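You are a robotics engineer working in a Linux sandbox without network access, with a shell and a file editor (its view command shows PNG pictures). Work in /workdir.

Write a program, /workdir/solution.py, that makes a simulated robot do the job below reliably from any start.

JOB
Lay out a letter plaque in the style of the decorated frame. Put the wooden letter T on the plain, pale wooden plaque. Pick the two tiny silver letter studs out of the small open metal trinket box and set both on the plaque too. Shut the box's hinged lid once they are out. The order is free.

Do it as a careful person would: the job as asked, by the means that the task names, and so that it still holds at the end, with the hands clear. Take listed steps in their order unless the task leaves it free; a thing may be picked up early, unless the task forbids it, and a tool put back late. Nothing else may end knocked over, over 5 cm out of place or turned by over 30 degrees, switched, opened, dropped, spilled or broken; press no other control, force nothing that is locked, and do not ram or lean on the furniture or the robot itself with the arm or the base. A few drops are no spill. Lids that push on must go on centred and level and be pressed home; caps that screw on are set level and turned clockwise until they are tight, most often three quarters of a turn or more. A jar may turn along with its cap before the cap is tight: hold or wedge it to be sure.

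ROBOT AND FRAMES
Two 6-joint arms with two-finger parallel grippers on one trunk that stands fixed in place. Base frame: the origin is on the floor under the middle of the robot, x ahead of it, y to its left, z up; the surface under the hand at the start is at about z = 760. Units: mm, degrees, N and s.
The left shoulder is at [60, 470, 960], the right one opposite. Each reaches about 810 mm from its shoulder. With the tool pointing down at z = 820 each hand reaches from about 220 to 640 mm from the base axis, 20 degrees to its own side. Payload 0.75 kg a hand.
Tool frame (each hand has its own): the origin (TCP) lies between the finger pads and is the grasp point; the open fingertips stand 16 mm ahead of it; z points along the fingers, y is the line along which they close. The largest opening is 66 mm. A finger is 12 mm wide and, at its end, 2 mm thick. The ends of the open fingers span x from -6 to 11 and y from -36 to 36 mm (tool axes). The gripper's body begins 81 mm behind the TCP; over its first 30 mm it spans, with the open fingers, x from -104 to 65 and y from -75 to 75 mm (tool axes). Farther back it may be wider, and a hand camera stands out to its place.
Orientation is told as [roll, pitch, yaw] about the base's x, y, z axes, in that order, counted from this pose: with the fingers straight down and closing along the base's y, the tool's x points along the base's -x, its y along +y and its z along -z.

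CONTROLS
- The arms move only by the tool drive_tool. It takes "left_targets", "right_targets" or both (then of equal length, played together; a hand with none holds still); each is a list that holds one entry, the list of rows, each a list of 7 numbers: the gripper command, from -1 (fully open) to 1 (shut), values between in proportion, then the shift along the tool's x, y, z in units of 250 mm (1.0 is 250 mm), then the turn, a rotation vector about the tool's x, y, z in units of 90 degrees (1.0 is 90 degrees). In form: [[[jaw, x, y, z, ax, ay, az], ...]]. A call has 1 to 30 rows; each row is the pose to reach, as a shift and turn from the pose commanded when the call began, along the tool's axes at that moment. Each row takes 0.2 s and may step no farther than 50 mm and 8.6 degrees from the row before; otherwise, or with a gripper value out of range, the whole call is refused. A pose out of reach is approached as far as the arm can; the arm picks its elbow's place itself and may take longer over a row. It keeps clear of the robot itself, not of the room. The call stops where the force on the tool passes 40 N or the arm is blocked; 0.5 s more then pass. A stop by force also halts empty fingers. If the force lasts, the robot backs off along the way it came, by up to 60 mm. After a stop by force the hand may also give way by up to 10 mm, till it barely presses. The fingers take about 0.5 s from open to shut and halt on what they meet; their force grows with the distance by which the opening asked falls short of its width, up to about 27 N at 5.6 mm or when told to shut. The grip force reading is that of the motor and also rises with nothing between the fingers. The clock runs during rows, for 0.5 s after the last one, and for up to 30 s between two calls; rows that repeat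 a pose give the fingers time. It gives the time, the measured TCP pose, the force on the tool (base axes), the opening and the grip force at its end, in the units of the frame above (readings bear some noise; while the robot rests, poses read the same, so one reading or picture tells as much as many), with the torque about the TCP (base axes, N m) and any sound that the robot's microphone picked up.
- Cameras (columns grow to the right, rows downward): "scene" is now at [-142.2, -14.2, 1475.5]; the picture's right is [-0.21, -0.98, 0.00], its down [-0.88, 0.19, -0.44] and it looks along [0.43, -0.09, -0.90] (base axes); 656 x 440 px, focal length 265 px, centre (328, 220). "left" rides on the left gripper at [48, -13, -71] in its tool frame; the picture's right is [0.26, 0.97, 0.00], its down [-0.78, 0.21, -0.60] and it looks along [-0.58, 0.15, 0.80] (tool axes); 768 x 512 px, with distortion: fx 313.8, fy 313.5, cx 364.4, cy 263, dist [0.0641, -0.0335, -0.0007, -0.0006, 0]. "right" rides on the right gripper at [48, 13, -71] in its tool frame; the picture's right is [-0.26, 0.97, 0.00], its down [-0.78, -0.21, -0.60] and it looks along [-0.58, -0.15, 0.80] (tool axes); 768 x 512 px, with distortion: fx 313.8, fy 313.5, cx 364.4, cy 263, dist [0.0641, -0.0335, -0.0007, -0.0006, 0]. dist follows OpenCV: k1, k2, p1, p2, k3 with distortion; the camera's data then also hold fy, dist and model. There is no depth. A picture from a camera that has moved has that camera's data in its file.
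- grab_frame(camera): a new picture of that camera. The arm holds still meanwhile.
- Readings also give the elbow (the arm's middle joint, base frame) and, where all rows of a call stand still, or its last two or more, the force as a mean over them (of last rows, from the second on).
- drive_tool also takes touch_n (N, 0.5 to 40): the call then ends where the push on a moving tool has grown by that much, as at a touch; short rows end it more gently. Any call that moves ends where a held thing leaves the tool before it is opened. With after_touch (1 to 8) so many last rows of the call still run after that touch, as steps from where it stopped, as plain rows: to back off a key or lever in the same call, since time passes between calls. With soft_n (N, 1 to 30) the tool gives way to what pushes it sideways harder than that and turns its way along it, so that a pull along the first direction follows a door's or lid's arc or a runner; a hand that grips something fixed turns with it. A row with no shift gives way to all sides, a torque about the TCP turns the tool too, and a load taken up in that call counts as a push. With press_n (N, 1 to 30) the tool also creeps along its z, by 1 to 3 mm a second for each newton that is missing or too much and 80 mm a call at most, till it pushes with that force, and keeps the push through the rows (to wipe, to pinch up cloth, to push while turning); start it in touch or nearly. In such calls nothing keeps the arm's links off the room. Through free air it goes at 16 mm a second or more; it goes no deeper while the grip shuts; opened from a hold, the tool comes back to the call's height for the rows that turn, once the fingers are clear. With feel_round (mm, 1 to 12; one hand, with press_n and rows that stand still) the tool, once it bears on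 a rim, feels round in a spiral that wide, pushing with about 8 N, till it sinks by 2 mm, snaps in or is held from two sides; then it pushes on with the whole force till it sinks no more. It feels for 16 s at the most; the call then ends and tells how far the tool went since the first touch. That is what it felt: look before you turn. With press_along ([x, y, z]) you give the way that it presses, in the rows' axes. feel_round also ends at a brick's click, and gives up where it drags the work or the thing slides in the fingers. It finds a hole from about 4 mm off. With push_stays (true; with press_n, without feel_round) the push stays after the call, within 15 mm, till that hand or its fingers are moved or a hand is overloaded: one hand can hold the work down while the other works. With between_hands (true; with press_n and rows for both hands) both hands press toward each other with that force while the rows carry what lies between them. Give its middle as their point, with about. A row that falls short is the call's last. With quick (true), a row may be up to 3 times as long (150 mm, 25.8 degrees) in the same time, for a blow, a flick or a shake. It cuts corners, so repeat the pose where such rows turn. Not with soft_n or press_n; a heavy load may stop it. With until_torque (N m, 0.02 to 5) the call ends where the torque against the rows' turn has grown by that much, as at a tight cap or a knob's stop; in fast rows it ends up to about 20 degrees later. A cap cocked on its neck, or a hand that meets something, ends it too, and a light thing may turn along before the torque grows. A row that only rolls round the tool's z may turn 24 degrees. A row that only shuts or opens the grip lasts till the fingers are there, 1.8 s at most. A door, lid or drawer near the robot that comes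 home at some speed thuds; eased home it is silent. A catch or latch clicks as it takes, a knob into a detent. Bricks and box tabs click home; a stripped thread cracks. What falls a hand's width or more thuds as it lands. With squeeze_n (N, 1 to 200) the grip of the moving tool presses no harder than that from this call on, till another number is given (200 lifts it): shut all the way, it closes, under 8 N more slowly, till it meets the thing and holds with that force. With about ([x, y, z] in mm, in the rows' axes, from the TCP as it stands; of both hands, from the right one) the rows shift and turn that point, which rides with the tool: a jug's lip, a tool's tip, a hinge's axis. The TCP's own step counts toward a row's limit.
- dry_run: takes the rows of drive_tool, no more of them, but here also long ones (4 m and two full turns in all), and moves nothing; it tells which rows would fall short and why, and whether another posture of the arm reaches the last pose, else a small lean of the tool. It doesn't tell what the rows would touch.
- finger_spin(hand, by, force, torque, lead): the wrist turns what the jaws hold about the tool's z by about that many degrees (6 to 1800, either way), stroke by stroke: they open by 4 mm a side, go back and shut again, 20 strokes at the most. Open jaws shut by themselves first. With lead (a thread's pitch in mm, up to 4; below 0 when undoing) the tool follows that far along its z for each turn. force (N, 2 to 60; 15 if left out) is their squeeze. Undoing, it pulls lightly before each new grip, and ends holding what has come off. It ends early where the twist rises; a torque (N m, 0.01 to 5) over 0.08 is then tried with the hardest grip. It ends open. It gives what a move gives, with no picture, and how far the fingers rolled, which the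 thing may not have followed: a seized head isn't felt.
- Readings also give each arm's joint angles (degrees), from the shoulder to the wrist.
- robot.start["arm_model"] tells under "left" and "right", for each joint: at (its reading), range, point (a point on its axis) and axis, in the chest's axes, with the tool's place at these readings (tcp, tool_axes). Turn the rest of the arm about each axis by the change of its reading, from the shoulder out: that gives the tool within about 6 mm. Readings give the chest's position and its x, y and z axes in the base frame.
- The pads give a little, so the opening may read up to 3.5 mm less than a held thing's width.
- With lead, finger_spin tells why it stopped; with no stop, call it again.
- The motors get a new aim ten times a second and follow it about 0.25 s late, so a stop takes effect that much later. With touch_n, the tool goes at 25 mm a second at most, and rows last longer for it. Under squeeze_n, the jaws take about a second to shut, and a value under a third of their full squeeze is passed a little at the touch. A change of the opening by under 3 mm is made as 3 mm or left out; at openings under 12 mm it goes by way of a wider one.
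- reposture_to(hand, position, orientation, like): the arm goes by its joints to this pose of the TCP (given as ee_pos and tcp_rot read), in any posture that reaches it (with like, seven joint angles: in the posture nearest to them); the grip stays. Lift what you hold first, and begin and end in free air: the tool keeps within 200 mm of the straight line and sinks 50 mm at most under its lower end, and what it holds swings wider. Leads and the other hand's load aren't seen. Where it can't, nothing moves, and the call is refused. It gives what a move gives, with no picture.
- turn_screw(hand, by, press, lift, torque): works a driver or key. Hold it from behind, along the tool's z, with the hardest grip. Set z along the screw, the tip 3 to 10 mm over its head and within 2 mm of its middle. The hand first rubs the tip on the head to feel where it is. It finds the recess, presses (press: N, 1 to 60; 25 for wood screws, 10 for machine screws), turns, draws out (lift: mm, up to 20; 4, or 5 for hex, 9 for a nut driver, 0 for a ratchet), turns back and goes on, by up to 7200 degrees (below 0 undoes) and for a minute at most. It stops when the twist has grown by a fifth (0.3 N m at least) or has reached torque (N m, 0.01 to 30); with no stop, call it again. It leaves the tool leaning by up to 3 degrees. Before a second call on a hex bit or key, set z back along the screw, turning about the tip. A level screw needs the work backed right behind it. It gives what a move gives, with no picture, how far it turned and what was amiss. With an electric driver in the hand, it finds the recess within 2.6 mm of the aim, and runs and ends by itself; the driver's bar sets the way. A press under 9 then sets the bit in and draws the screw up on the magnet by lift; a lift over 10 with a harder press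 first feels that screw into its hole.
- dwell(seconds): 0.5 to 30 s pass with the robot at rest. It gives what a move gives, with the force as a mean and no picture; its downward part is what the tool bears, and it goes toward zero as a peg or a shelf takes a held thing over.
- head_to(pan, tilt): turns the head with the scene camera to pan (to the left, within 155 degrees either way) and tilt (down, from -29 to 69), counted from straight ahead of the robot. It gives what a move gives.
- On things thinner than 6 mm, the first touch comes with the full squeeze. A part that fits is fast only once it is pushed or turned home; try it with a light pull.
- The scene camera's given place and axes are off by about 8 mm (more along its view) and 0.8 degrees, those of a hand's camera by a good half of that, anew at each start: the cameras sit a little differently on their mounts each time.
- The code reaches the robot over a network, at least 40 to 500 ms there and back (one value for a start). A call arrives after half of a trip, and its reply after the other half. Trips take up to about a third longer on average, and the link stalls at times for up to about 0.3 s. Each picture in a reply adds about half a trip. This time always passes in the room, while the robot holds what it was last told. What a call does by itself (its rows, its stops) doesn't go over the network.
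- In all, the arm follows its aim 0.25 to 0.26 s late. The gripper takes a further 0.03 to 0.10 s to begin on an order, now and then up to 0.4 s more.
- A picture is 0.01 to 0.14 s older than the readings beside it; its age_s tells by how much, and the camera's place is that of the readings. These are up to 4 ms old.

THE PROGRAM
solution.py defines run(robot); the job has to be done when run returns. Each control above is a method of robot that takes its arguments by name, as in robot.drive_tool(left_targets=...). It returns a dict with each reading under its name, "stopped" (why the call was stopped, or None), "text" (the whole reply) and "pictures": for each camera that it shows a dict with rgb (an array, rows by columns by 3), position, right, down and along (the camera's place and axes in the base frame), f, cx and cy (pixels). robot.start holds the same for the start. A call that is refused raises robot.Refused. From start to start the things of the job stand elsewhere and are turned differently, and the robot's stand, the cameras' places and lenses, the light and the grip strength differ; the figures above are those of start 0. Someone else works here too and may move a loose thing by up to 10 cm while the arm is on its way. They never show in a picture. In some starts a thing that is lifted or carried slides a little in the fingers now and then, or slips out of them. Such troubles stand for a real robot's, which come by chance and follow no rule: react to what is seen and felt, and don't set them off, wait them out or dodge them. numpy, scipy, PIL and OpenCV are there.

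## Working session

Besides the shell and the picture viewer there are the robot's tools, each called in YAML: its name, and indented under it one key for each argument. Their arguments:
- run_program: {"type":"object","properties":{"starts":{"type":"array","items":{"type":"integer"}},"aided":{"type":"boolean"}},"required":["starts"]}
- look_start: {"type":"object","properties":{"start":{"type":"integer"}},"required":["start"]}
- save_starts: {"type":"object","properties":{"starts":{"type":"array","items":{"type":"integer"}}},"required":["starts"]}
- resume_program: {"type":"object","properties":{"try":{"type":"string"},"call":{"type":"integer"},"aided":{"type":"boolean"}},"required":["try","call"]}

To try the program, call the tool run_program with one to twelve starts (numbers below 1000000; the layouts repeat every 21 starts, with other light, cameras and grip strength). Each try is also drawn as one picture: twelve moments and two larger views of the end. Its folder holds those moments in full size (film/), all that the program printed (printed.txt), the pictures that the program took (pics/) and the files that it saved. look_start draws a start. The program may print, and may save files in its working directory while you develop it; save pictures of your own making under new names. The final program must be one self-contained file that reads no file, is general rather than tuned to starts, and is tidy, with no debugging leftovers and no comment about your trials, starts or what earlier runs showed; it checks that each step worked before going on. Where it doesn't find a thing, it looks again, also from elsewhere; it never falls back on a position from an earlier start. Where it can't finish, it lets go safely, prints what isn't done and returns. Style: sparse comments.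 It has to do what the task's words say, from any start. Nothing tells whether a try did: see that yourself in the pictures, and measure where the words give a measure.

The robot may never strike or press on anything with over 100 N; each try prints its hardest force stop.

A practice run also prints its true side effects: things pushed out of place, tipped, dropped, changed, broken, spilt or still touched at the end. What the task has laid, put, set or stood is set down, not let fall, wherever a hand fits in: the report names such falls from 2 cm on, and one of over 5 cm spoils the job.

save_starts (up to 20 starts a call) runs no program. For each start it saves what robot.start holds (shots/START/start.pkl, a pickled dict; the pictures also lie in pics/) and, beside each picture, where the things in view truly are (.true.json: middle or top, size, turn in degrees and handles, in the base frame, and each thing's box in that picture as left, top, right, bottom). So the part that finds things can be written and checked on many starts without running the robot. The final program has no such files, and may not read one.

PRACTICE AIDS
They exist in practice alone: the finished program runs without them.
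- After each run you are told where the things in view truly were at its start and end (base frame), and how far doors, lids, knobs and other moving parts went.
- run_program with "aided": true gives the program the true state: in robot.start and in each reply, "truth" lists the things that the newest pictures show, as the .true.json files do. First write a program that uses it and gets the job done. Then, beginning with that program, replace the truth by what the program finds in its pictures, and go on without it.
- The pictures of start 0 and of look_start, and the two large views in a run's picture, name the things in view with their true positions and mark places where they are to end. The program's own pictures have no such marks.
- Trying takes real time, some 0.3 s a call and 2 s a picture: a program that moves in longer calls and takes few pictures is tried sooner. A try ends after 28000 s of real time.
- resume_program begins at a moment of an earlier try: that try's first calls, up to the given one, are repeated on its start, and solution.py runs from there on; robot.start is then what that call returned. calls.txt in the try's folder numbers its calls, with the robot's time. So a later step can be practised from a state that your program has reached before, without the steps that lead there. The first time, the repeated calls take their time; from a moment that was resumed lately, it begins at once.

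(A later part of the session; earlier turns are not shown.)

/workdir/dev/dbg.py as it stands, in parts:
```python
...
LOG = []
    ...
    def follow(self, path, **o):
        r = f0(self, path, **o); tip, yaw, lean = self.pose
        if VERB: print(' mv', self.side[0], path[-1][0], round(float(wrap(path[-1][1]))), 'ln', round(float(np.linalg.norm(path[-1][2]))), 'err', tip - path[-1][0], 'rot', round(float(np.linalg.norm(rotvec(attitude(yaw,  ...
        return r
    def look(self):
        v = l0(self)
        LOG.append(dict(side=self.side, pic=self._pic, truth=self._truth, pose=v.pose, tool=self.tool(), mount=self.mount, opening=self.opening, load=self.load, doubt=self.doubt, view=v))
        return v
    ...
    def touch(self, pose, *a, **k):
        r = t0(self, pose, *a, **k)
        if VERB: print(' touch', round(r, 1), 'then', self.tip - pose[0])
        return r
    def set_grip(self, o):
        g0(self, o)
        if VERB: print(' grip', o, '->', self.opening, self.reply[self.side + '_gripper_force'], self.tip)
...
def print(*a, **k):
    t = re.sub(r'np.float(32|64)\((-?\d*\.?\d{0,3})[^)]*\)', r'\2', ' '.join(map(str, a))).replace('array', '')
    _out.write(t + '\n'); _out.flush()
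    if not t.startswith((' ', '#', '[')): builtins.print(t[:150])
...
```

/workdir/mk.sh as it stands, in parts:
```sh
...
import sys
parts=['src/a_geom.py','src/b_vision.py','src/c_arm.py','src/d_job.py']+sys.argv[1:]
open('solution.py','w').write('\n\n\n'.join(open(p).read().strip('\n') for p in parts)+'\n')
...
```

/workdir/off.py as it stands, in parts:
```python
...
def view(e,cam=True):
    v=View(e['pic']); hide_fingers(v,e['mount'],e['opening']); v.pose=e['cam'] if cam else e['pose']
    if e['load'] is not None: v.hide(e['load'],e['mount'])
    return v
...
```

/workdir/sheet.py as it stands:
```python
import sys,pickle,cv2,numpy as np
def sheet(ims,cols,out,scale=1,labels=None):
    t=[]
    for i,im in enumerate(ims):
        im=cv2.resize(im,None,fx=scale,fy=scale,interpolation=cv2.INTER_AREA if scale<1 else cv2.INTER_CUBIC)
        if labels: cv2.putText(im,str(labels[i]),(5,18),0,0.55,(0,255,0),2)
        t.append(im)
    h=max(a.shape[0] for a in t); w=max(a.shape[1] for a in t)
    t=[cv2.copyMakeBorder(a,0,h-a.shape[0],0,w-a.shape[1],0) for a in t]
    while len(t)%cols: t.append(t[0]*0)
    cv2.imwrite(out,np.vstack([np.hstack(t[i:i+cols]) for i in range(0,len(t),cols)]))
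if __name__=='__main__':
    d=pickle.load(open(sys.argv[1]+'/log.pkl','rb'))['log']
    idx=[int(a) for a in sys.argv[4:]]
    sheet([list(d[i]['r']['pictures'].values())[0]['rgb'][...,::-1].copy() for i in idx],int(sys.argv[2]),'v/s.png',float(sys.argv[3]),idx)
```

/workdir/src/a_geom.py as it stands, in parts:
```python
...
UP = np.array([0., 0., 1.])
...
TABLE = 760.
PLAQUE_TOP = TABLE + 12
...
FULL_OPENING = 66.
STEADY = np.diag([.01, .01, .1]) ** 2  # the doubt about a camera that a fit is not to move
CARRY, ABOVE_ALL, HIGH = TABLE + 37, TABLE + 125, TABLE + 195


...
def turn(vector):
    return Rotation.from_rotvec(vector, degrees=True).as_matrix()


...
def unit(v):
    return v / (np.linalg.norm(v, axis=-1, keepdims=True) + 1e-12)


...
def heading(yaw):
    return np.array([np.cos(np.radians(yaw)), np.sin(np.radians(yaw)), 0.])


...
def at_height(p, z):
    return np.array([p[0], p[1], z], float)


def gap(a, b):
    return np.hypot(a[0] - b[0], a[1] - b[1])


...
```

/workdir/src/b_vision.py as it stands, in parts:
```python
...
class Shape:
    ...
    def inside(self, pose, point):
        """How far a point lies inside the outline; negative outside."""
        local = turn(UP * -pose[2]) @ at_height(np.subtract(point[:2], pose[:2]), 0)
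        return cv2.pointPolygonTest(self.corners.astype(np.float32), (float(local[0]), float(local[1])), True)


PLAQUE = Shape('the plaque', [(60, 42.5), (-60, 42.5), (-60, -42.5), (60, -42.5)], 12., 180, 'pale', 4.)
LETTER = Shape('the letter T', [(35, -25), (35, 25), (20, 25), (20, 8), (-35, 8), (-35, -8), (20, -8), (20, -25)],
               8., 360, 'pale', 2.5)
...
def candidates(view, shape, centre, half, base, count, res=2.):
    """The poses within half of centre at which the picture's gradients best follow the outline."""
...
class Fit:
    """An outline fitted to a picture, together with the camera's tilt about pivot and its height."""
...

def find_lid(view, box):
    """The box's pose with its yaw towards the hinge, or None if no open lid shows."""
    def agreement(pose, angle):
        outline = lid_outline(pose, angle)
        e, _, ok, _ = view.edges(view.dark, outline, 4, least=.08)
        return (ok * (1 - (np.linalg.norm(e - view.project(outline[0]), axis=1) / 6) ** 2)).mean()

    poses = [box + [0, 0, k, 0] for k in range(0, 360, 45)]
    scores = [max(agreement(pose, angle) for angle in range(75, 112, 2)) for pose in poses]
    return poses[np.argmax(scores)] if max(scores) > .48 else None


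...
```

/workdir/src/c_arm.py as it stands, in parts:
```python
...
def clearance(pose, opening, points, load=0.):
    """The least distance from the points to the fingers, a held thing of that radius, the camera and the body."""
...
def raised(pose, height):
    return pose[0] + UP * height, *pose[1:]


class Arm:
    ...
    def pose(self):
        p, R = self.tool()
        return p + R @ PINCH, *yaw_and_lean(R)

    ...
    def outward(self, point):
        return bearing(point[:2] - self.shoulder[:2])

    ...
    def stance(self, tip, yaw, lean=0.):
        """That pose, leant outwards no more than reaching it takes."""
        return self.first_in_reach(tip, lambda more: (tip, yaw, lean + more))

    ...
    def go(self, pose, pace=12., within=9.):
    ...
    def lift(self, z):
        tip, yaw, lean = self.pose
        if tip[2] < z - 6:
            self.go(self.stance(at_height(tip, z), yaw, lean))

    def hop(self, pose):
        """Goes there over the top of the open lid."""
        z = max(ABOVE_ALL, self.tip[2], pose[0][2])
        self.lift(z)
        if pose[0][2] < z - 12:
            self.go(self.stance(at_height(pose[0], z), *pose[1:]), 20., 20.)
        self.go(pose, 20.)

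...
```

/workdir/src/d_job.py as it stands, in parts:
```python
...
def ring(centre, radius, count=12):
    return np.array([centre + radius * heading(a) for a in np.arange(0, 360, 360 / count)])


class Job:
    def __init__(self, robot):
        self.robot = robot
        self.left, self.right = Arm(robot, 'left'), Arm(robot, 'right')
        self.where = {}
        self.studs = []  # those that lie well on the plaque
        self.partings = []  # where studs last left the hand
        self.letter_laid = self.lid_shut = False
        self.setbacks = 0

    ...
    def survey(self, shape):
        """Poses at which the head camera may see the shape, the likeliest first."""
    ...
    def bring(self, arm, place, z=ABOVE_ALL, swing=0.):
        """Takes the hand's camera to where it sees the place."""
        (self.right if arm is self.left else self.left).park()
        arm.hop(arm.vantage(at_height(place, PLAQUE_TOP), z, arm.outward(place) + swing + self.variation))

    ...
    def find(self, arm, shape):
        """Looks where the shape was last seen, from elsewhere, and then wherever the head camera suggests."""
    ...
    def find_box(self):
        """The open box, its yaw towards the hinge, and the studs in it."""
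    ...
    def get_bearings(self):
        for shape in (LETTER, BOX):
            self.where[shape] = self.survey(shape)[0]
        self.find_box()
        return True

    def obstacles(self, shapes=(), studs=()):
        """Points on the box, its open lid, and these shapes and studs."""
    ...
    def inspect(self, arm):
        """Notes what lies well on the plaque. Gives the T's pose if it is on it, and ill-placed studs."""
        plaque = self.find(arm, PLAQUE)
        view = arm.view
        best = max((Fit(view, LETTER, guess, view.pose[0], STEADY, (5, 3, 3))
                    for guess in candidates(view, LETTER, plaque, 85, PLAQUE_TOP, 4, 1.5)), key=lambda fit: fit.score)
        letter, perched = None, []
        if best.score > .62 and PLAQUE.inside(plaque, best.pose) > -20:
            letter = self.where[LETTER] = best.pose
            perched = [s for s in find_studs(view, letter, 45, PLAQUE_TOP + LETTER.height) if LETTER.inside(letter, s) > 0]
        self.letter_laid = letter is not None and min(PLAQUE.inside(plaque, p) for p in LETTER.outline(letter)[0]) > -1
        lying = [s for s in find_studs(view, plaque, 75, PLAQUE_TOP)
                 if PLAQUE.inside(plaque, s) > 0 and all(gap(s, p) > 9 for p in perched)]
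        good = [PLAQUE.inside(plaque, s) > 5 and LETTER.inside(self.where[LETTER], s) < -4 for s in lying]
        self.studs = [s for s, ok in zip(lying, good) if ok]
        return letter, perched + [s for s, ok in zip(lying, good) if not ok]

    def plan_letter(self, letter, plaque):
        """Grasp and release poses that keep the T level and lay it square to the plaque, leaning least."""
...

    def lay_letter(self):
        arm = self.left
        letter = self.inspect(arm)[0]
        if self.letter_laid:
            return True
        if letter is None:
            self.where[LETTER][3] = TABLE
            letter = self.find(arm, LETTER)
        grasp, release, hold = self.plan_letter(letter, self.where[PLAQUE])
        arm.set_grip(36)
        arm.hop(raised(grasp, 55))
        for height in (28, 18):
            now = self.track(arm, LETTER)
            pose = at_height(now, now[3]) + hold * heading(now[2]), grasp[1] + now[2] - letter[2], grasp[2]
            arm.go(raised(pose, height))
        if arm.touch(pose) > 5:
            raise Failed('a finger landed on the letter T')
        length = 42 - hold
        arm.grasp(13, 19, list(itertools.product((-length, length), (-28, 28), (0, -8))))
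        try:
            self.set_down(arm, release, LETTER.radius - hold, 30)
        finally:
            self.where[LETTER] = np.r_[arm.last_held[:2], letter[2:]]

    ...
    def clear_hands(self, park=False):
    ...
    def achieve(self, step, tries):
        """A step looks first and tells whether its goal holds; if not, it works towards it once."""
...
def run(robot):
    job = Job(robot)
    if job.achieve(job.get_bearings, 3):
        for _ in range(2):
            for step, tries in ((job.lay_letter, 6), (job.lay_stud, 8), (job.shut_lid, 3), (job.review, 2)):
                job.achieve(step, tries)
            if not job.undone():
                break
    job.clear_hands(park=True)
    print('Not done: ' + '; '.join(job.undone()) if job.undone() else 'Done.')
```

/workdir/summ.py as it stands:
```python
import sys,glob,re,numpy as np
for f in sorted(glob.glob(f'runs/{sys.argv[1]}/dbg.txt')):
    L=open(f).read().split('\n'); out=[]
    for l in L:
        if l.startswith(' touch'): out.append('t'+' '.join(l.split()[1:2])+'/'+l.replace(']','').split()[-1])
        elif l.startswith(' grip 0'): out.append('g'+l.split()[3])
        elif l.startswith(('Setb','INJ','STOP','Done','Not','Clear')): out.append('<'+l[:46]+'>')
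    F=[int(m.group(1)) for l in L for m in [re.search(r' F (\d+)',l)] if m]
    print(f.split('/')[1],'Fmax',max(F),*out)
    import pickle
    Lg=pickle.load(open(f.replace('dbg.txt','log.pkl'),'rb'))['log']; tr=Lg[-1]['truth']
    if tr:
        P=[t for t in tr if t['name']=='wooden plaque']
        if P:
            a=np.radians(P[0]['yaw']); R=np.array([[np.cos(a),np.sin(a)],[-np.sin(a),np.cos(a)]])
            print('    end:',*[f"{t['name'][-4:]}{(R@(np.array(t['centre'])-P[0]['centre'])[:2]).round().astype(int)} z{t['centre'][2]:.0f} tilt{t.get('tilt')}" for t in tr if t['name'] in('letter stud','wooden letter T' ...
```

View /workdir/runs/015_start109/film.png

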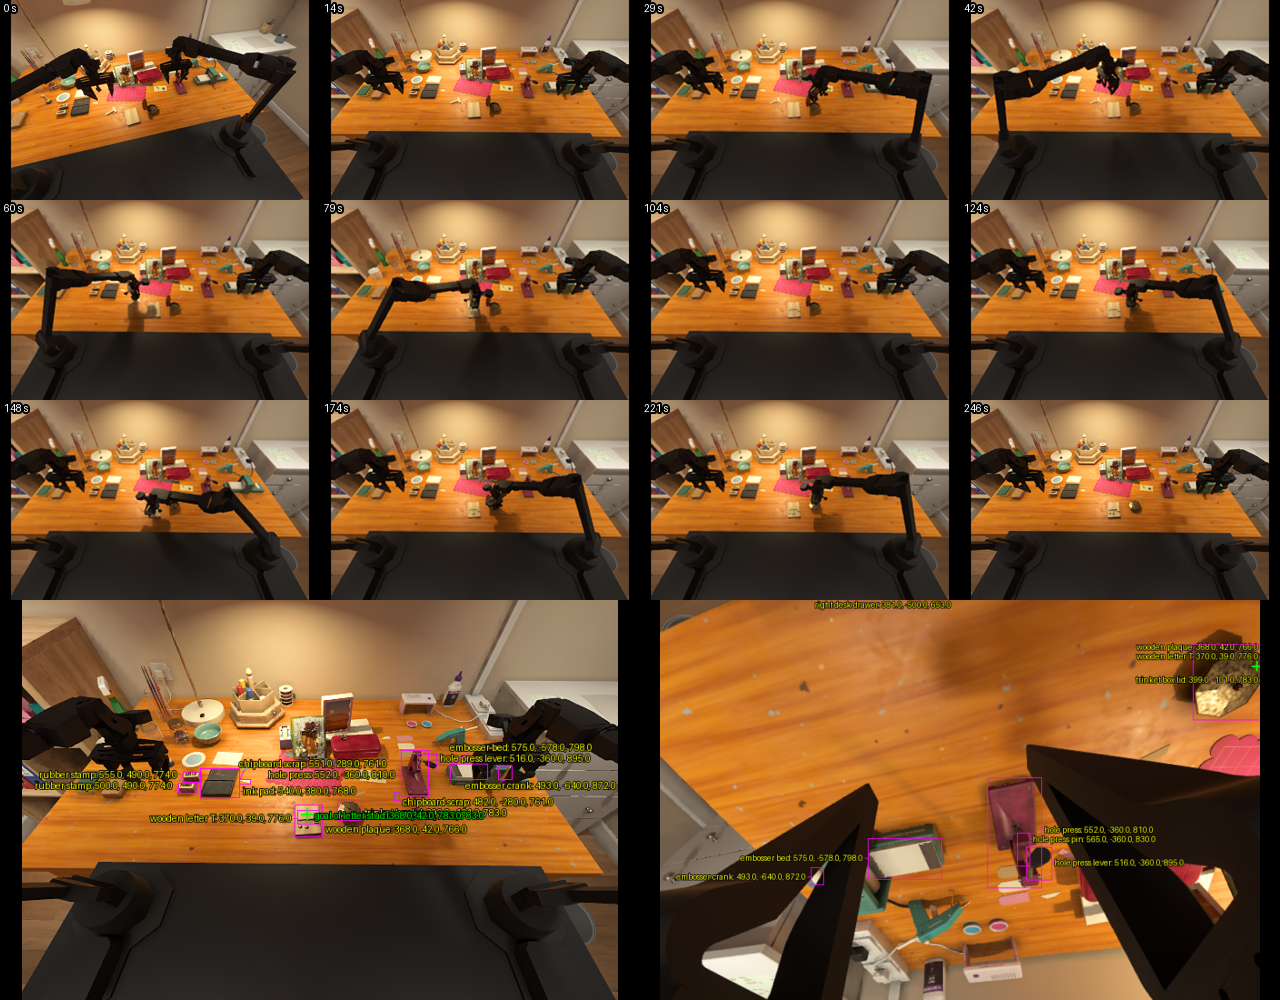

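```bash
cd /workdir && cp solution.py solution_v11.py && cp -r src src_v11 && cat off.py show.py dev/inject2.py && grep -n "see\|INJ\|Setb" runs/014_start3/dbg.txt | cut -c1-150 | head -40
```

```text
import pickle,sys,glob,time
exec(open('src/a_geom.py').read()+open('src/b_vision.py').read())
from sheet import sheet
np.set_printoptions(suppress=True,precision=2,linewidth=200)
def view(e,cam=True):
    v=View(e['pic']); hide_fingers(v,e['mount'],e['opening']); v.pose=e['cam'] if cam else e['pose']
    if e['load'] is not None: v.hide(e['load'],e['mount'])
    return v
def logs(pat):
    for f in sorted(glob.glob(f'runs/{pat}/log.pkl')):
        for i,e in enumerate(pickle.load(open(f,'rb'))['log']): yield f.split('/')[1],i,e
def truth(e,name):
    """true things in the arm's frame, by way of the shape that was found"""
    ref=[t for t in e['truth'] if t['name']=={'PLAQUE':'wooden plaque','BOX':'trinket box','LETTER':'wooden letter T'}[e['shape']]][0]
    d=wrap(e['found'][2]-ref['yaw'],180) if e['shape']=='PLAQUE' else 0
    return [np.r_[e['found'][:2]+(turn(UP*d)@(np.array(t['centre'])-ref['centre']))[:2],t.get('yaw',0)+90+d,t['centre'][2]] for t in e['truth'] if t['name']==name]
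import sys,pickle,os
exec(open('src/a_geom.py').read()+open('src/b_vision.py').read())
from sheet import sheet
def draw(e,crop=None):
    v=View(e['pic']); im=np.ascontiguousarray(e['pic']['rgb'][...,::-1])
    if e.get('found') is not None and not os.environ.get('RAW'):
        for u in v.project(globals()[e['shape']].outline(e['found'])[0],e['cam']): cv2.circle(im,tuple(int(round(a*16)) for a in u),12,(0,255,0),-1,shift=4)
    return im
if __name__=='__main__':
    L=pickle.load(open(sys.argv[1]+'/log.pkl','rb'))['log']; idx=[int(a) for a in sys.argv[4:]] or range(len(L))
    c=os.environ.get('CROP'); c=[int(a) for a in c.split(',')] if c else [0,768,0,512]
    sheet([draw(L[i])[c[2]:c[3],c[0]:c[1]].copy() for i in idx],int(sys.argv[2]),'v/s.png',float(sys.argv[3]),list(idx))
# ---- fault injection: drops at awkward places
_todo = {}
def _carry(self, arm, goal, radius, _c=Job.carry):
    if not _todo:
        k = int(round(self.where[PLAQUE][2] % 180)); key = min(CASES, key=lambda c: abs(wrap(c - k, 180)))
        _todo.update(left=list(CASES[key][0]), right=list(CASES[key][1]))
    if not _todo[arm.side]:
        return _c(self, arm, goal, radius)
    case = _todo[arm.side].pop(0); P = self.where[PLAQUE]; B = self.where[BOX]
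    if case == 'T': p = at_height(self.where[LETTER], 0)
    elif case == 'box': p = at_height(B, 0) + 45 * heading(B[2] + 135)
    elif case == 'rim': p = at_height(B, 0) + 34 * heading(B[2] + 135)
    else:
        d = unit(at_height(arm.tip - at_height(P, 0), 0)) if arm.side == 'left' else heading(200)
        p = min((at_height(P, 0) + d * t for t in range(0, 140)), key=lambda p: abs(-PLAQUE.inside(P, p) - case))
    _c(self, arm, arm.stance(at_height(p, PLAQUE_TOP), goal[1], goal[2]), radius)
    print('INJECTED', arm.side, case, arm.tip)
    arm.reply = self.robot.drive_tool(**{arm.side + '_targets': [[[.2] + [0] * 6] * 3 + [[1] + [0] * 6] * 4]})
    arm.follow([arm.pose])
Job.carry = _carry
# by plaque yaw: 5 (?), see layouts
CASES = {99: ([5], ['T']), 109: ([18], [-3, 'box']), 53: ([-8], [8, 'rim']), 177: ([40], ['T', 'box'])}
8:#0 see PLAQUE [340.1  88.5  49.2 760. ] corr [-2.3 -1.8] 0.3 now [-2.3 -1.8  0. ] 0.3 sd [0.7 0.7 1.1]
11:#1 see PLAQUE [337.6  89.4  53.1 760. ] corr [-0.2 -0.1] 0.2 now [-2.4 -2.   4. ] 0.4 sd [0.5 0.6 0.7]
13:#2 see BOX [446.1 -43.8  21.3 760. ] corr [0.5 1.1] -0.8 now [-1.9 -0.9  4.1] -0.4 sd [0.8 0.8 1. ]
21:#3 see PLAQUE [337.   76.7  51.  760. ] corr [2.2 1.5] 0.4 now [2.2 1.5 0. ] 0.4 sd [1.  0.9 1.1]
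24:#4 see PLAQUE [337.3  77.   53.3 760. ] corr [-0.1 -0. ] -0.4 now [2.1 1.6 2.2] 0.0 sd [0.6 0.5 0.6]
26:#5 see PLAQUE [345.1  92.4  53.3 760. ] corr [0.1 0. ] -0.1 now [2.3 1.6 2.2] -0.1 sd [0.5 0.4 0.5]
29:#6 see LETTER [366.1 233.3 220.8 760. ] corr [-0.4  0.6] -1.4 now [1.9 2.2 2.2] -1.5 sd [0.8 0.8 1.1]
33:#7 see LETTER [366.6 232.5 220.7 760. ] corr [0.  0.1] -1.1 now [1.9 2.3 2.2] -2.6 sd [1.  0.9 0.6]
35:#8 see LETTER [365.6 232.5 220.6 760. ] corr [0.1 0. ] 0.7 now [2.1 2.4 2.2] -1.9 sd [0.9 0.8 0.4]
50:INJECTED left -8 [354.6 152.8 791.8]
51:Setback: it slipped out of the fingers
57:#9 see PLAQUE [345.9  92.7  53.2 760. ] corr [-0.1 -1.3] 1.6 now [1.9 1.1 2.2] -0.3 sd [0.6 0.7 0.8]
60:#10 see LETTER None corr [0. 0.] 0.0 now [1.9 1.1 2.2] -0.3 sd [0.8 0.9 1.2]
63:#11 see LETTER None corr [0. 0.] 0.0 now [1.9 1.1 2.2] -0.3 sd [1.2 1.2 1.9]
68:#12 see LETTER None corr [0. 0.] 0.0 now [1.9 1.1 2.2] -0.3 sd [2.3 2.4 4. ]
70:#13 see LETTER None corr [0. 0.] 0.0 now [1.9 1.1 2.2] -0.3 sd [2.4 2.4 4.1]
72:#14 see LETTER None corr [0. 0.] 0.0 now [1.9 1.1 2.2] -0.3 sd [2.5 2.5 4.3]
73:Setback: the letter T was not found
78:#15 see PLAQUE [346.   92.8  53.2 760. ] corr [0.1 0.1] 0.3 now [2.  1.2 2.2] 0.0 sd [0.8 0.6 0.8]
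81:#16 see LETTER None corr [0. 0.] 0.0 now [2.  1.2 2.2] 0.0 sd [1.  0.8 1.3]
84:#17 see LETTER None corr [0. 0.] 0.0 now [2.  1.2 2.2] 0.0 sd [1.3 1.2 1.9]
89:#18 see LETTER None corr [0. 0.] 0.0 now [2.  1.2 2.2] 0.0 sd [2.4 2.3 4. ]
91:#19 see LETTER None corr [0. 0.] 0.0 now [2.  1.2 2.2] 0.0 sd [2.5 2.4 4.1]
93:#20 see LETTER None corr [0. 0.] 0.0 now [2.  1.2 2.2] 0.0 sd [2.6 2.5 4.3]
94:Setback: the letter T was not found
99:#21 see PLAQUE [345.9  93.2  53.2 760. ] corr [0.2 0.1] -1.4 now [2.3 1.3 2.2] -1.3 sd [0.7 0.7 0.7]
102:#22 see LETTER None corr [0. 0.] 0.0 now [2.3 1.3 2.2] -1.3 sd [0.9 0.9 1.2]
105:#23 see LETTER None corr [0. 0.] 0.0 now [2.3 1.3 2.2] -1.3 sd [1.2 1.2 1.8]
110:#24 see LETTER None corr [0. 0.] 0.0 now [2.3 1.3 2.2] -1.3 sd [2.3 2.3 3.9]
112:#25 see LETTER None corr [0. 0.] 0.0 now [2.3 1.3 2.2] -1.3 sd [2.4 2.4 4.1]
114:#26 see LETTER None corr [0. 0.] 0.0 now [2.3 1.3 2.2] -1.3 sd [2.5 2.5 4.3]
115:Setback: the letter T was not found
120:#27 see PLAQUE [346.1  94.9  52.8 760. ] corr [ 0.7 -0.5] 0.5 now [2.9 0.8 2.3] -0.9 sd [0.7 0.9 0.9]
123:#28 see LETTER None corr [0. 0.] 0.0 now [2.9 0.8 2.3] -0.9 sd [0.9 1.  1.3]
126:#29 see LETTER None corr [0. 0.] 0.0 now [2.9 0.8 2.3] -0.9 sd [1.2 1.3 1.9]
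132:#30 see LETTER None corr [0. 0.] 0.0 now [2.9 0.8 2.3] -0.9 sd [2.4 2.4 4.1]
134:#31 see LETTER None corr [0. 0.] 0.0 now [2.9 0.8 2.3] -0.9 sd [2.5 2.5 4.2]
136:#32 see LETTER None corr [0. 0.] 0.0 now [2.9 0.8 2.3] -0.9 sd [2.6 2.6 4.4]
137:Setback: the letter T was not found
142:#33 see PLAQUE [346.4  93.9  53.2 760. ] corr [-0.7  0.3] 1.1 now [2.2 1.2 2.3] 0.2 sd [0.8 0.6 0.9]
```

```bash
cd /workdir && RAW=1 CROP=150,600,50,380 python show.py runs/014_start3 3 0.95 9 10 11 15 16 17 22 23 28 && python - <<'P'
import pickle
L=pickle.load(open('/workdir/runs/014_start3/log.pkl','rb'))['log']
print([t for t in L[10]['truth'] if 'letter T' in t['name'] or 'plaque' in t['name']])
P
```

```text
[{'name': 'wooden letter T', 'centre': [362.0, 160.0, 771.0], 'size': [50.0, 70.0, 8.0], 'yaw': 73.0, 'tilt': 25, 'foot_top_z': [753.0, 789.0]}, {'name': 'wooden plaque', 'centre': [339.0, 87.0, 766.0], 'size': [120.0, 85.0, 12.0], 'yaw': 53.0, 'tilt': 0, 'foot_top_z': [760.0, 772.0]}]
```

View /workdir/v/s.png

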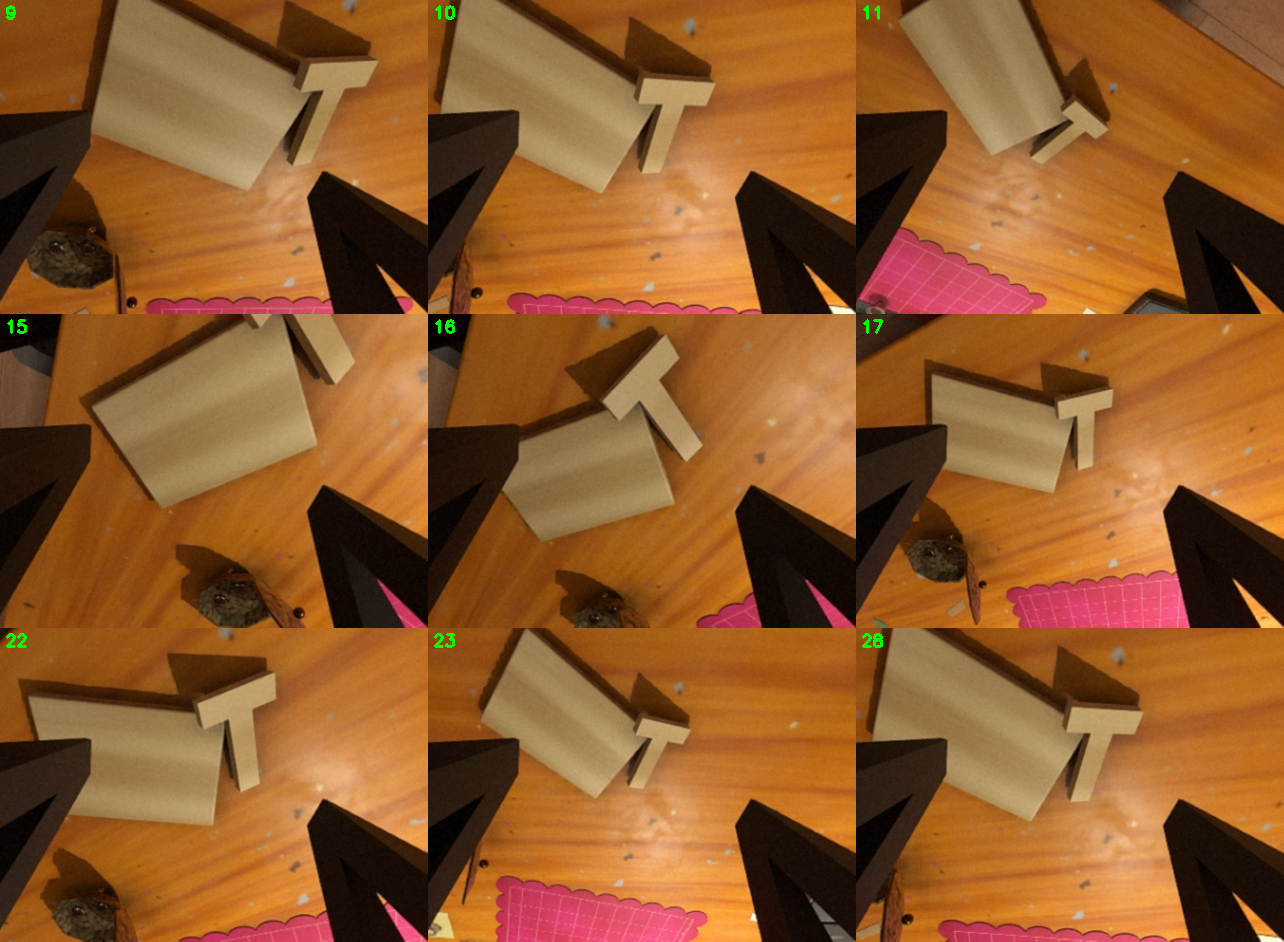

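```bash
cd /workdir && cat > a25.py <<'P'
exec(open('off.py').read())
L=pickle.load(open('runs/014_start3/log.pkl','rb'))['log']
LOOSE=np.diag([15.,15.,4.])**2
def lean_fits(v,near,base):
    out=[]
    for g in candidates(v,LETTER,near,60,base,4):
        f=Fit(v,LETTER,g,at_height(g,base+8),LOOSE,(16,10,6,4,3))
        out.append(f)
    return out
ims=[]
for i in range(9,45):
    e=L[i]; v=view(e); 
    res=[]
    for base in (TABLE,TABLE+7):
        fs=lean_fits(v,np.array([355,153.]),base); f=max(fs,key=lambda f:f.score)
        res.append(f'{f.pose[:3].round()} c{f.correction.round()} m{f.match:.2f} s{f.seen:.2f}')
    print(i,e['shape'],*res,sep=' | ')
P
python a25.py
```

```text
9 | PLAQUE | [367. 165. 161.] c[ 20. -13.  -6.] m0.94 s1.00 | [368. 167. 162.] c[ 20. -13.  -1.] m0.99 s1.00
10 | LETTER | [370. 166. 161.] c[ 19. -11.  -5.] m0.91 s1.00 | [370. 168. 162.] c[ 20. -13.  -2.] m1.00 s1.00
11 | LETTER | [371. 167. 161.] c[ 18. -11.  -4.] m0.93 s1.00 | [370. 167. 162.] c[ 19. -13.  -2.] m1.00 s1.00
12 | LETTER | [251.  49.   0.] c[0. 0. 0.] m0.00 s0.00 | [251.  49.   0.] c[0. 0. 0.] m0.00 s0.00
13 | LETTER | [251.  49.   0.] c[0. 0. 0.] m0.00 s0.00 | [251.  49.   0.] c[0. 0. 0.] m0.00 s0.00
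14 | LETTER | [251.  49.   0.] c[0. 0. 0.] m0.00 s0.00 | [251.  49.   0.] c[0. 0. 0.] m0.00 s0.00
15 | PLAQUE | [370. 167. 161.] c[16. -9. -2.] m0.91 s0.72 | [368. 167. 162.] c[ 19. -13.  -1.] m1.00 s0.72
16 | LETTER | [369. 167. 162.] c[ 17. -11.  -7.] m0.94 s1.00 | [370. 169. 162.] c[ 19. -13.  -1.] m1.00 s1.00
17 | LETTER | [373. 167. 162.] c[ 17. -10.  -3.] m0.93 s1.00 | [372. 168. 162.] c[ 19. -12.  -1.] m1.00 s1.00
18 | LETTER | [251.  49.   0.] c[0. 0. 0.] m0.00 s0.00 | [251.  49.   0.] c[0. 0. 0.] m0.00 s0.00
19 | LETTER | [251.  49.   0.] c[0. 0. 0.] m0.00 s0.00 | [251.  49.   0.] c[0. 0. 0.] m0.00 s0.00
20 | LETTER | [251.  49.   0.] c[0. 0. 0.] m0.00 s0.00 | [251.  49.   0.] c[0. 0. 0.] m0.00 s0.00
21 | PLAQUE | [367. 166. 162.] c[ 19. -12.  -6.] m0.92 s1.00 | [368. 167. 162.] c[ 20. -13.  -1.] m1.00 s1.00
22 | LETTER | [369. 167. 162.] c[ 19. -12.  -5.] m0.97 s1.00 | [370. 169. 162.] c[ 19. -13.  -1.] m1.00 s1.00
23 | LETTER | [372. 168. 161.] c[ 18. -11.  -3.] m0.94 s1.00 | [371. 168. 162.] c[ 19. -13.  -1.] m1.00 s1.00
24 | LETTER | [251.  49.   0.] c[0. 0. 0.] m0.00 s0.00 | [251.  49.   0.] c[0. 0. 0.] m0.00 s0.00
25 | LETTER | [251.  49.   0.] c[0. 0. 0.] m0.00 s0.00 | [251.  49.   0.] c[0. 0. 0.] m0.00 s0.00
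26 | LETTER | [251.  49.   0.] c[0. 0. 0.] m0.00 s0.00 | [251.  49.   0.] c[0. 0. 0.] m0.00 s0.00
27 | PLAQUE | [367. 167. 162.] c[ 18. -12.  -6.] m0.94 s1.00 | [368. 168. 162.] c[ 19. -13.  -2.] m0.99 s1.00
28 | LETTER | [371. 169. 161.] c[ 17. -11.  -5.] m0.91 s1.00 | [371. 170. 162.] c[ 19. -13.  -2.] m1.00 s1.00
29 | LETTER | [372. 171. 161.] c[ 17. -11.  -4.] m0.93 s1.00 | [371. 171. 162.] c[ 19. -12.  -2.] m1.00 s1.00
30 | LETTER | [251.  49.   0.] c[0. 0. 0.] m0.00 s0.00 | [251.  49.   0.] c[0. 0. 0.] m0.00 s0.00
31 | LETTER | [251.  49.   0.] c[0. 0. 0.] m0.00 s0.00 | [251.  49.   0.] c[0. 0. 0.] m0.00 s0.00
32 | LETTER | [251.  49.   0.] c[0. 0. 0.] m0.00 s0.00 | [251.  49.   0.] c[0. 0. 0.] m0.00 s0.00
33 | PLAQUE | [370. 168. 161.] c[ 16. -10.  -3.] m0.93 s0.73 | [369. 168. 162.] c[ 19. -13.  -1.] m1.00 s0.73
34 | LETTER | [369. 167. 162.] c[ 17. -11.  -7.] m0.96 s1.00 | [370. 169. 162.] c[ 19. -13.  -1.] m1.00 s1.00
35 | LETTER | [373. 168. 162.] c[ 18. -10.  -4.] m0.92 s1.00 | [372. 169. 162.] c[ 20. -13.  -2.] m1.00 s1.00
36 | LETTER | [251.  49.   0.] c[0. 0. 0.] m0.00 s0.00 | [251.  49.   0.] c[0. 0. 0.] m0.00 s0.00
37 | LETTER | [251.  49.   0.] c[0. 0. 0.] m0.00 s0.00 | [251.  49.   0.] c[0. 0. 0.] m0.00 s0.00
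38 | LETTER | [251.  49.   0.] c[0. 0. 0.] m0.00 s0.00 | [251.  49.   0.] c[0. 0. 0.] m0.00 s0.00
39 | PLAQUE | [366. 164. 160.] c[ 19. -13.  -5.] m0.93 s1.00 | [338. 143.  50.] c[-0. 21. -1.] m0.56 s1.00
40 | BOX | [343. 131. 233.] c[-1.  0. -0.] m0.08 s0.90 | [327. 121. 322.] c[10. 17.  0.] m0.18 s1.00
41 | BOX | [317. 107. 202.] c[0. 0. 0.] m0.00 s0.11 | [335.  98. 198.] c[-0.  1. -0.] m0.25 s0.08
42 | BOX | [291. 173. 144.] c[-1. -2. -0.] m0.06 s0.17 | [295. 155. 182.] c[-0. -0. -0.] m0.69 s0.30
43 | PLAQUE | [365. 165. 161.] c[ 19. -14.  -5.] m1.00 s1.00 | [366. 166. 161.] c[ 19. -14.  -2.] m1.00 s1.00
44 | BOX | [403. 132. 278.] c[ 13. -13.   0.] m0.52 s0.34 | [392. 109.  -1.] c[14.  4.  1.] m0.40 s0.52
```

```bash
cd /workdir && python - <<'P'
import re
def sub(path, old, new):
    s=open(path).read(); assert s.count(old)==1,(path,old,s.count(old)); open(path,'w').write(s.replace(old,new))
sub('src/a_geom.py', '''STEADY = np.diag([.01, .01, .1]) ** 2  # the doubt about a camera that a fit is not to move
''', '''STEADY = np.diag([.01, .01, .1]) ** 2  # the doubt about a camera that a fit is not to move
ASKEW = np.diag([15., 15., 4.]) ** 2  # the doubt that lets a fit follow a leaning thing
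''')
sub('src/b_vision.py', '''def find_lid(view, box):''', '''def best_fit(view, shape, near, half, base, doubt, reaches):
    fits = [Fit(view, shape, guess, at_height(guess, base + shape.height), doubt, reaches)
            for guess in candidates(view, shape, near, half, base, 4, 1.5)]
    return max(fits, key=lambda fit: fit.score)


def find_lid(view, box):''')
sub('src/d_job.py', '''        best = max((Fit(view, LETTER, guess, view.pose[0], STEADY, (5, 3, 3))
                    for guess in candidates(view, LETTER, plaque, 85, PLAQUE_TOP, 4, 1.5)), key=lambda fit: fit.score)
''', '''        best = best_fit(view, LETTER, plaque, 85, PLAQUE_TOP, STEADY, (5, 3, 3))
''')
sub('src/d_job.py', '''    def lay_letter(self):
        arm = self.left
        letter = self.inspect(arm)[0]
        if self.letter_laid:
            return True
        if letter is None:
            self.where[LETTER][3] = TABLE
            letter = self.find(arm, LETTER)
        grasp, release, hold = self.plan_letter(letter, self.where[PLAQUE])
''', '''    def leaning_letter(self):
        """The T's pose if it has fallen against the plaque's edge."""
        near, plaque = self.where[LETTER], self.where[PLAQUE]
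        if PLAQUE.inside(plaque, near) > -LETTER.radius:
            self.bring(self.left, near)
            best = best_fit(self.left.look(), LETTER, near, 60, TABLE + 7, ASKEW, (10, 6, 4, 3))
            if best.score > .7 and np.hypot(*best.correction[:2]) > 6:
                return best.pose

    def drag_letter(self, letter):
        """Draws the T clear of the plaque under a fingertip, back towards where it first lay."""
        arm, spot = self.left, at_height(letter, letter[3] + LETTER.height) + 9 * heading(letter[2])
        end = min(ring(at_height(spot, TABLE + LETTER.height), 50),
                  key=lambda p: PLAQUE.inside(self.where[PLAQUE], p) + gap(p, self.letter_home) / 2)
        pose = arm.stance(spot, arm.outward(spot))
        arm.set_grip(0)
        arm.hop(raised(pose, 30))
        arm.touch(pose)
        arm.go(arm.stance(end, *pose[1:]), 4.)
        arm.lift(ABOVE_ALL)
        arm.set_grip(FULL_OPENING)
        self.where[LETTER] = np.r_[end[:2], letter[2], TABLE]

    def lay_letter(self):
        arm = self.left
        letter = self.inspect(arm)[0]
        if self.letter_laid:
            return True
        leaning = self.leaning_letter()
        if leaning is not None:
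            return self.drag_letter(leaning)
        if letter is None:
            self.where[LETTER][3] = TABLE
            letter = self.find(arm, LETTER)
        grasp, release, hold = self.plan_letter(letter, self.where[PLAQUE])
        if letter[3] == TABLE and clearance(grasp, 36, self.obstacles([PLAQUE])) < 0:
            return self.drag_letter(letter)
''')
sub('src/d_job.py', '''        self.where = {}
''', '''        self.where = {}
        self.letter_home = None
''')
sub('src/d_job.py', '''            self.where[shape] = self.survey(shape)[0]
        self.find_box()
''', '''            self.where[shape] = self.survey(shape)[0]
        self.letter_home = self.where[LETTER][:2]
        self.find_box()
''')
sub('src/d_job.py', '(job.lay_letter, 6)', '(job.lay_letter, 8)')
P
cat > dev/inject3.py <<'P'
# ---- fault injection: the T dropped at the plaque's edge, several times; no studs
_st = {}
def _carry(self, arm, goal, radius, _c=Job.carry):
    if not _st:
        rng = np.random.default_rng(int(self.where[PLAQUE][2] * 100) % 9999)
        _st.update(rng=rng, todo=list(rng.permutation([1, 8, 16, 25]) + rng.uniform(-3, 3, 4)))
    if not _st['todo']:
        return _c(self, arm, goal, radius)
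    case = _st['todo'].pop(0); P = self.where[PLAQUE]
    d = turn(UP * _st['rng'].uniform(-25, 25)) @ unit(at_height(np.r_[self.letter_home, 0] - at_height(P, 0), 0))
    p = min((at_height(P, 0) + d * t for t in range(0, 140)), key=lambda p: abs(-PLAQUE.inside(P, p) - case))
    _c(self, arm, arm.stance(at_height(p, PLAQUE_TOP), arm.outward(p) + _st['rng'].uniform(-110, 110), arm.pose[2] * 0), radius)
    print('INJECTED', arm.side, round(case), arm.tip)
    arm.reply = self.robot.drive_tool(**{arm.side + '_targets': [[[.2] + [0] * 6] * 3 + [[1] + [0] * 6] * 4]})
    arm.follow([arm.pose])
Job.carry = _carry
def best_fit(view, shape, near, half, base, doubt, reaches, _b=best_fit):
    f = _b(view, shape, near, half, base, doubt, reaches)
    T = [t for t in LOG[-1]['truth'] or [] if t['name'] == 'wooden letter T']
    print('#%d fit' % (len(LOG) - 1), base, f.pose, f.correction, round(f.match, 2), round(f.seen, 2), [(t['centre'], t['yaw'] + 90, t.get('tilt')) for t in T])
    return f
def _drag(self, letter, _d=Job.drag_letter):
    print('DRAG', letter); return _d(self, letter)
Job.drag_letter = _drag
def _run(robot):
    job = Job(robot)
    job.achieve(job.get_bearings, 3)
    print('Done.' if job.achieve(job.lay_letter, 16) else 'Not done')
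    job.clear_hands(park=True)
P
sed -i "s/'Setb','INJ','STOP'/'Setb','INJ','DRAG','STOP'/" summ.py
./mk.sh dev/dbg.py dev/inject3.py
```

```text
(no output)
```

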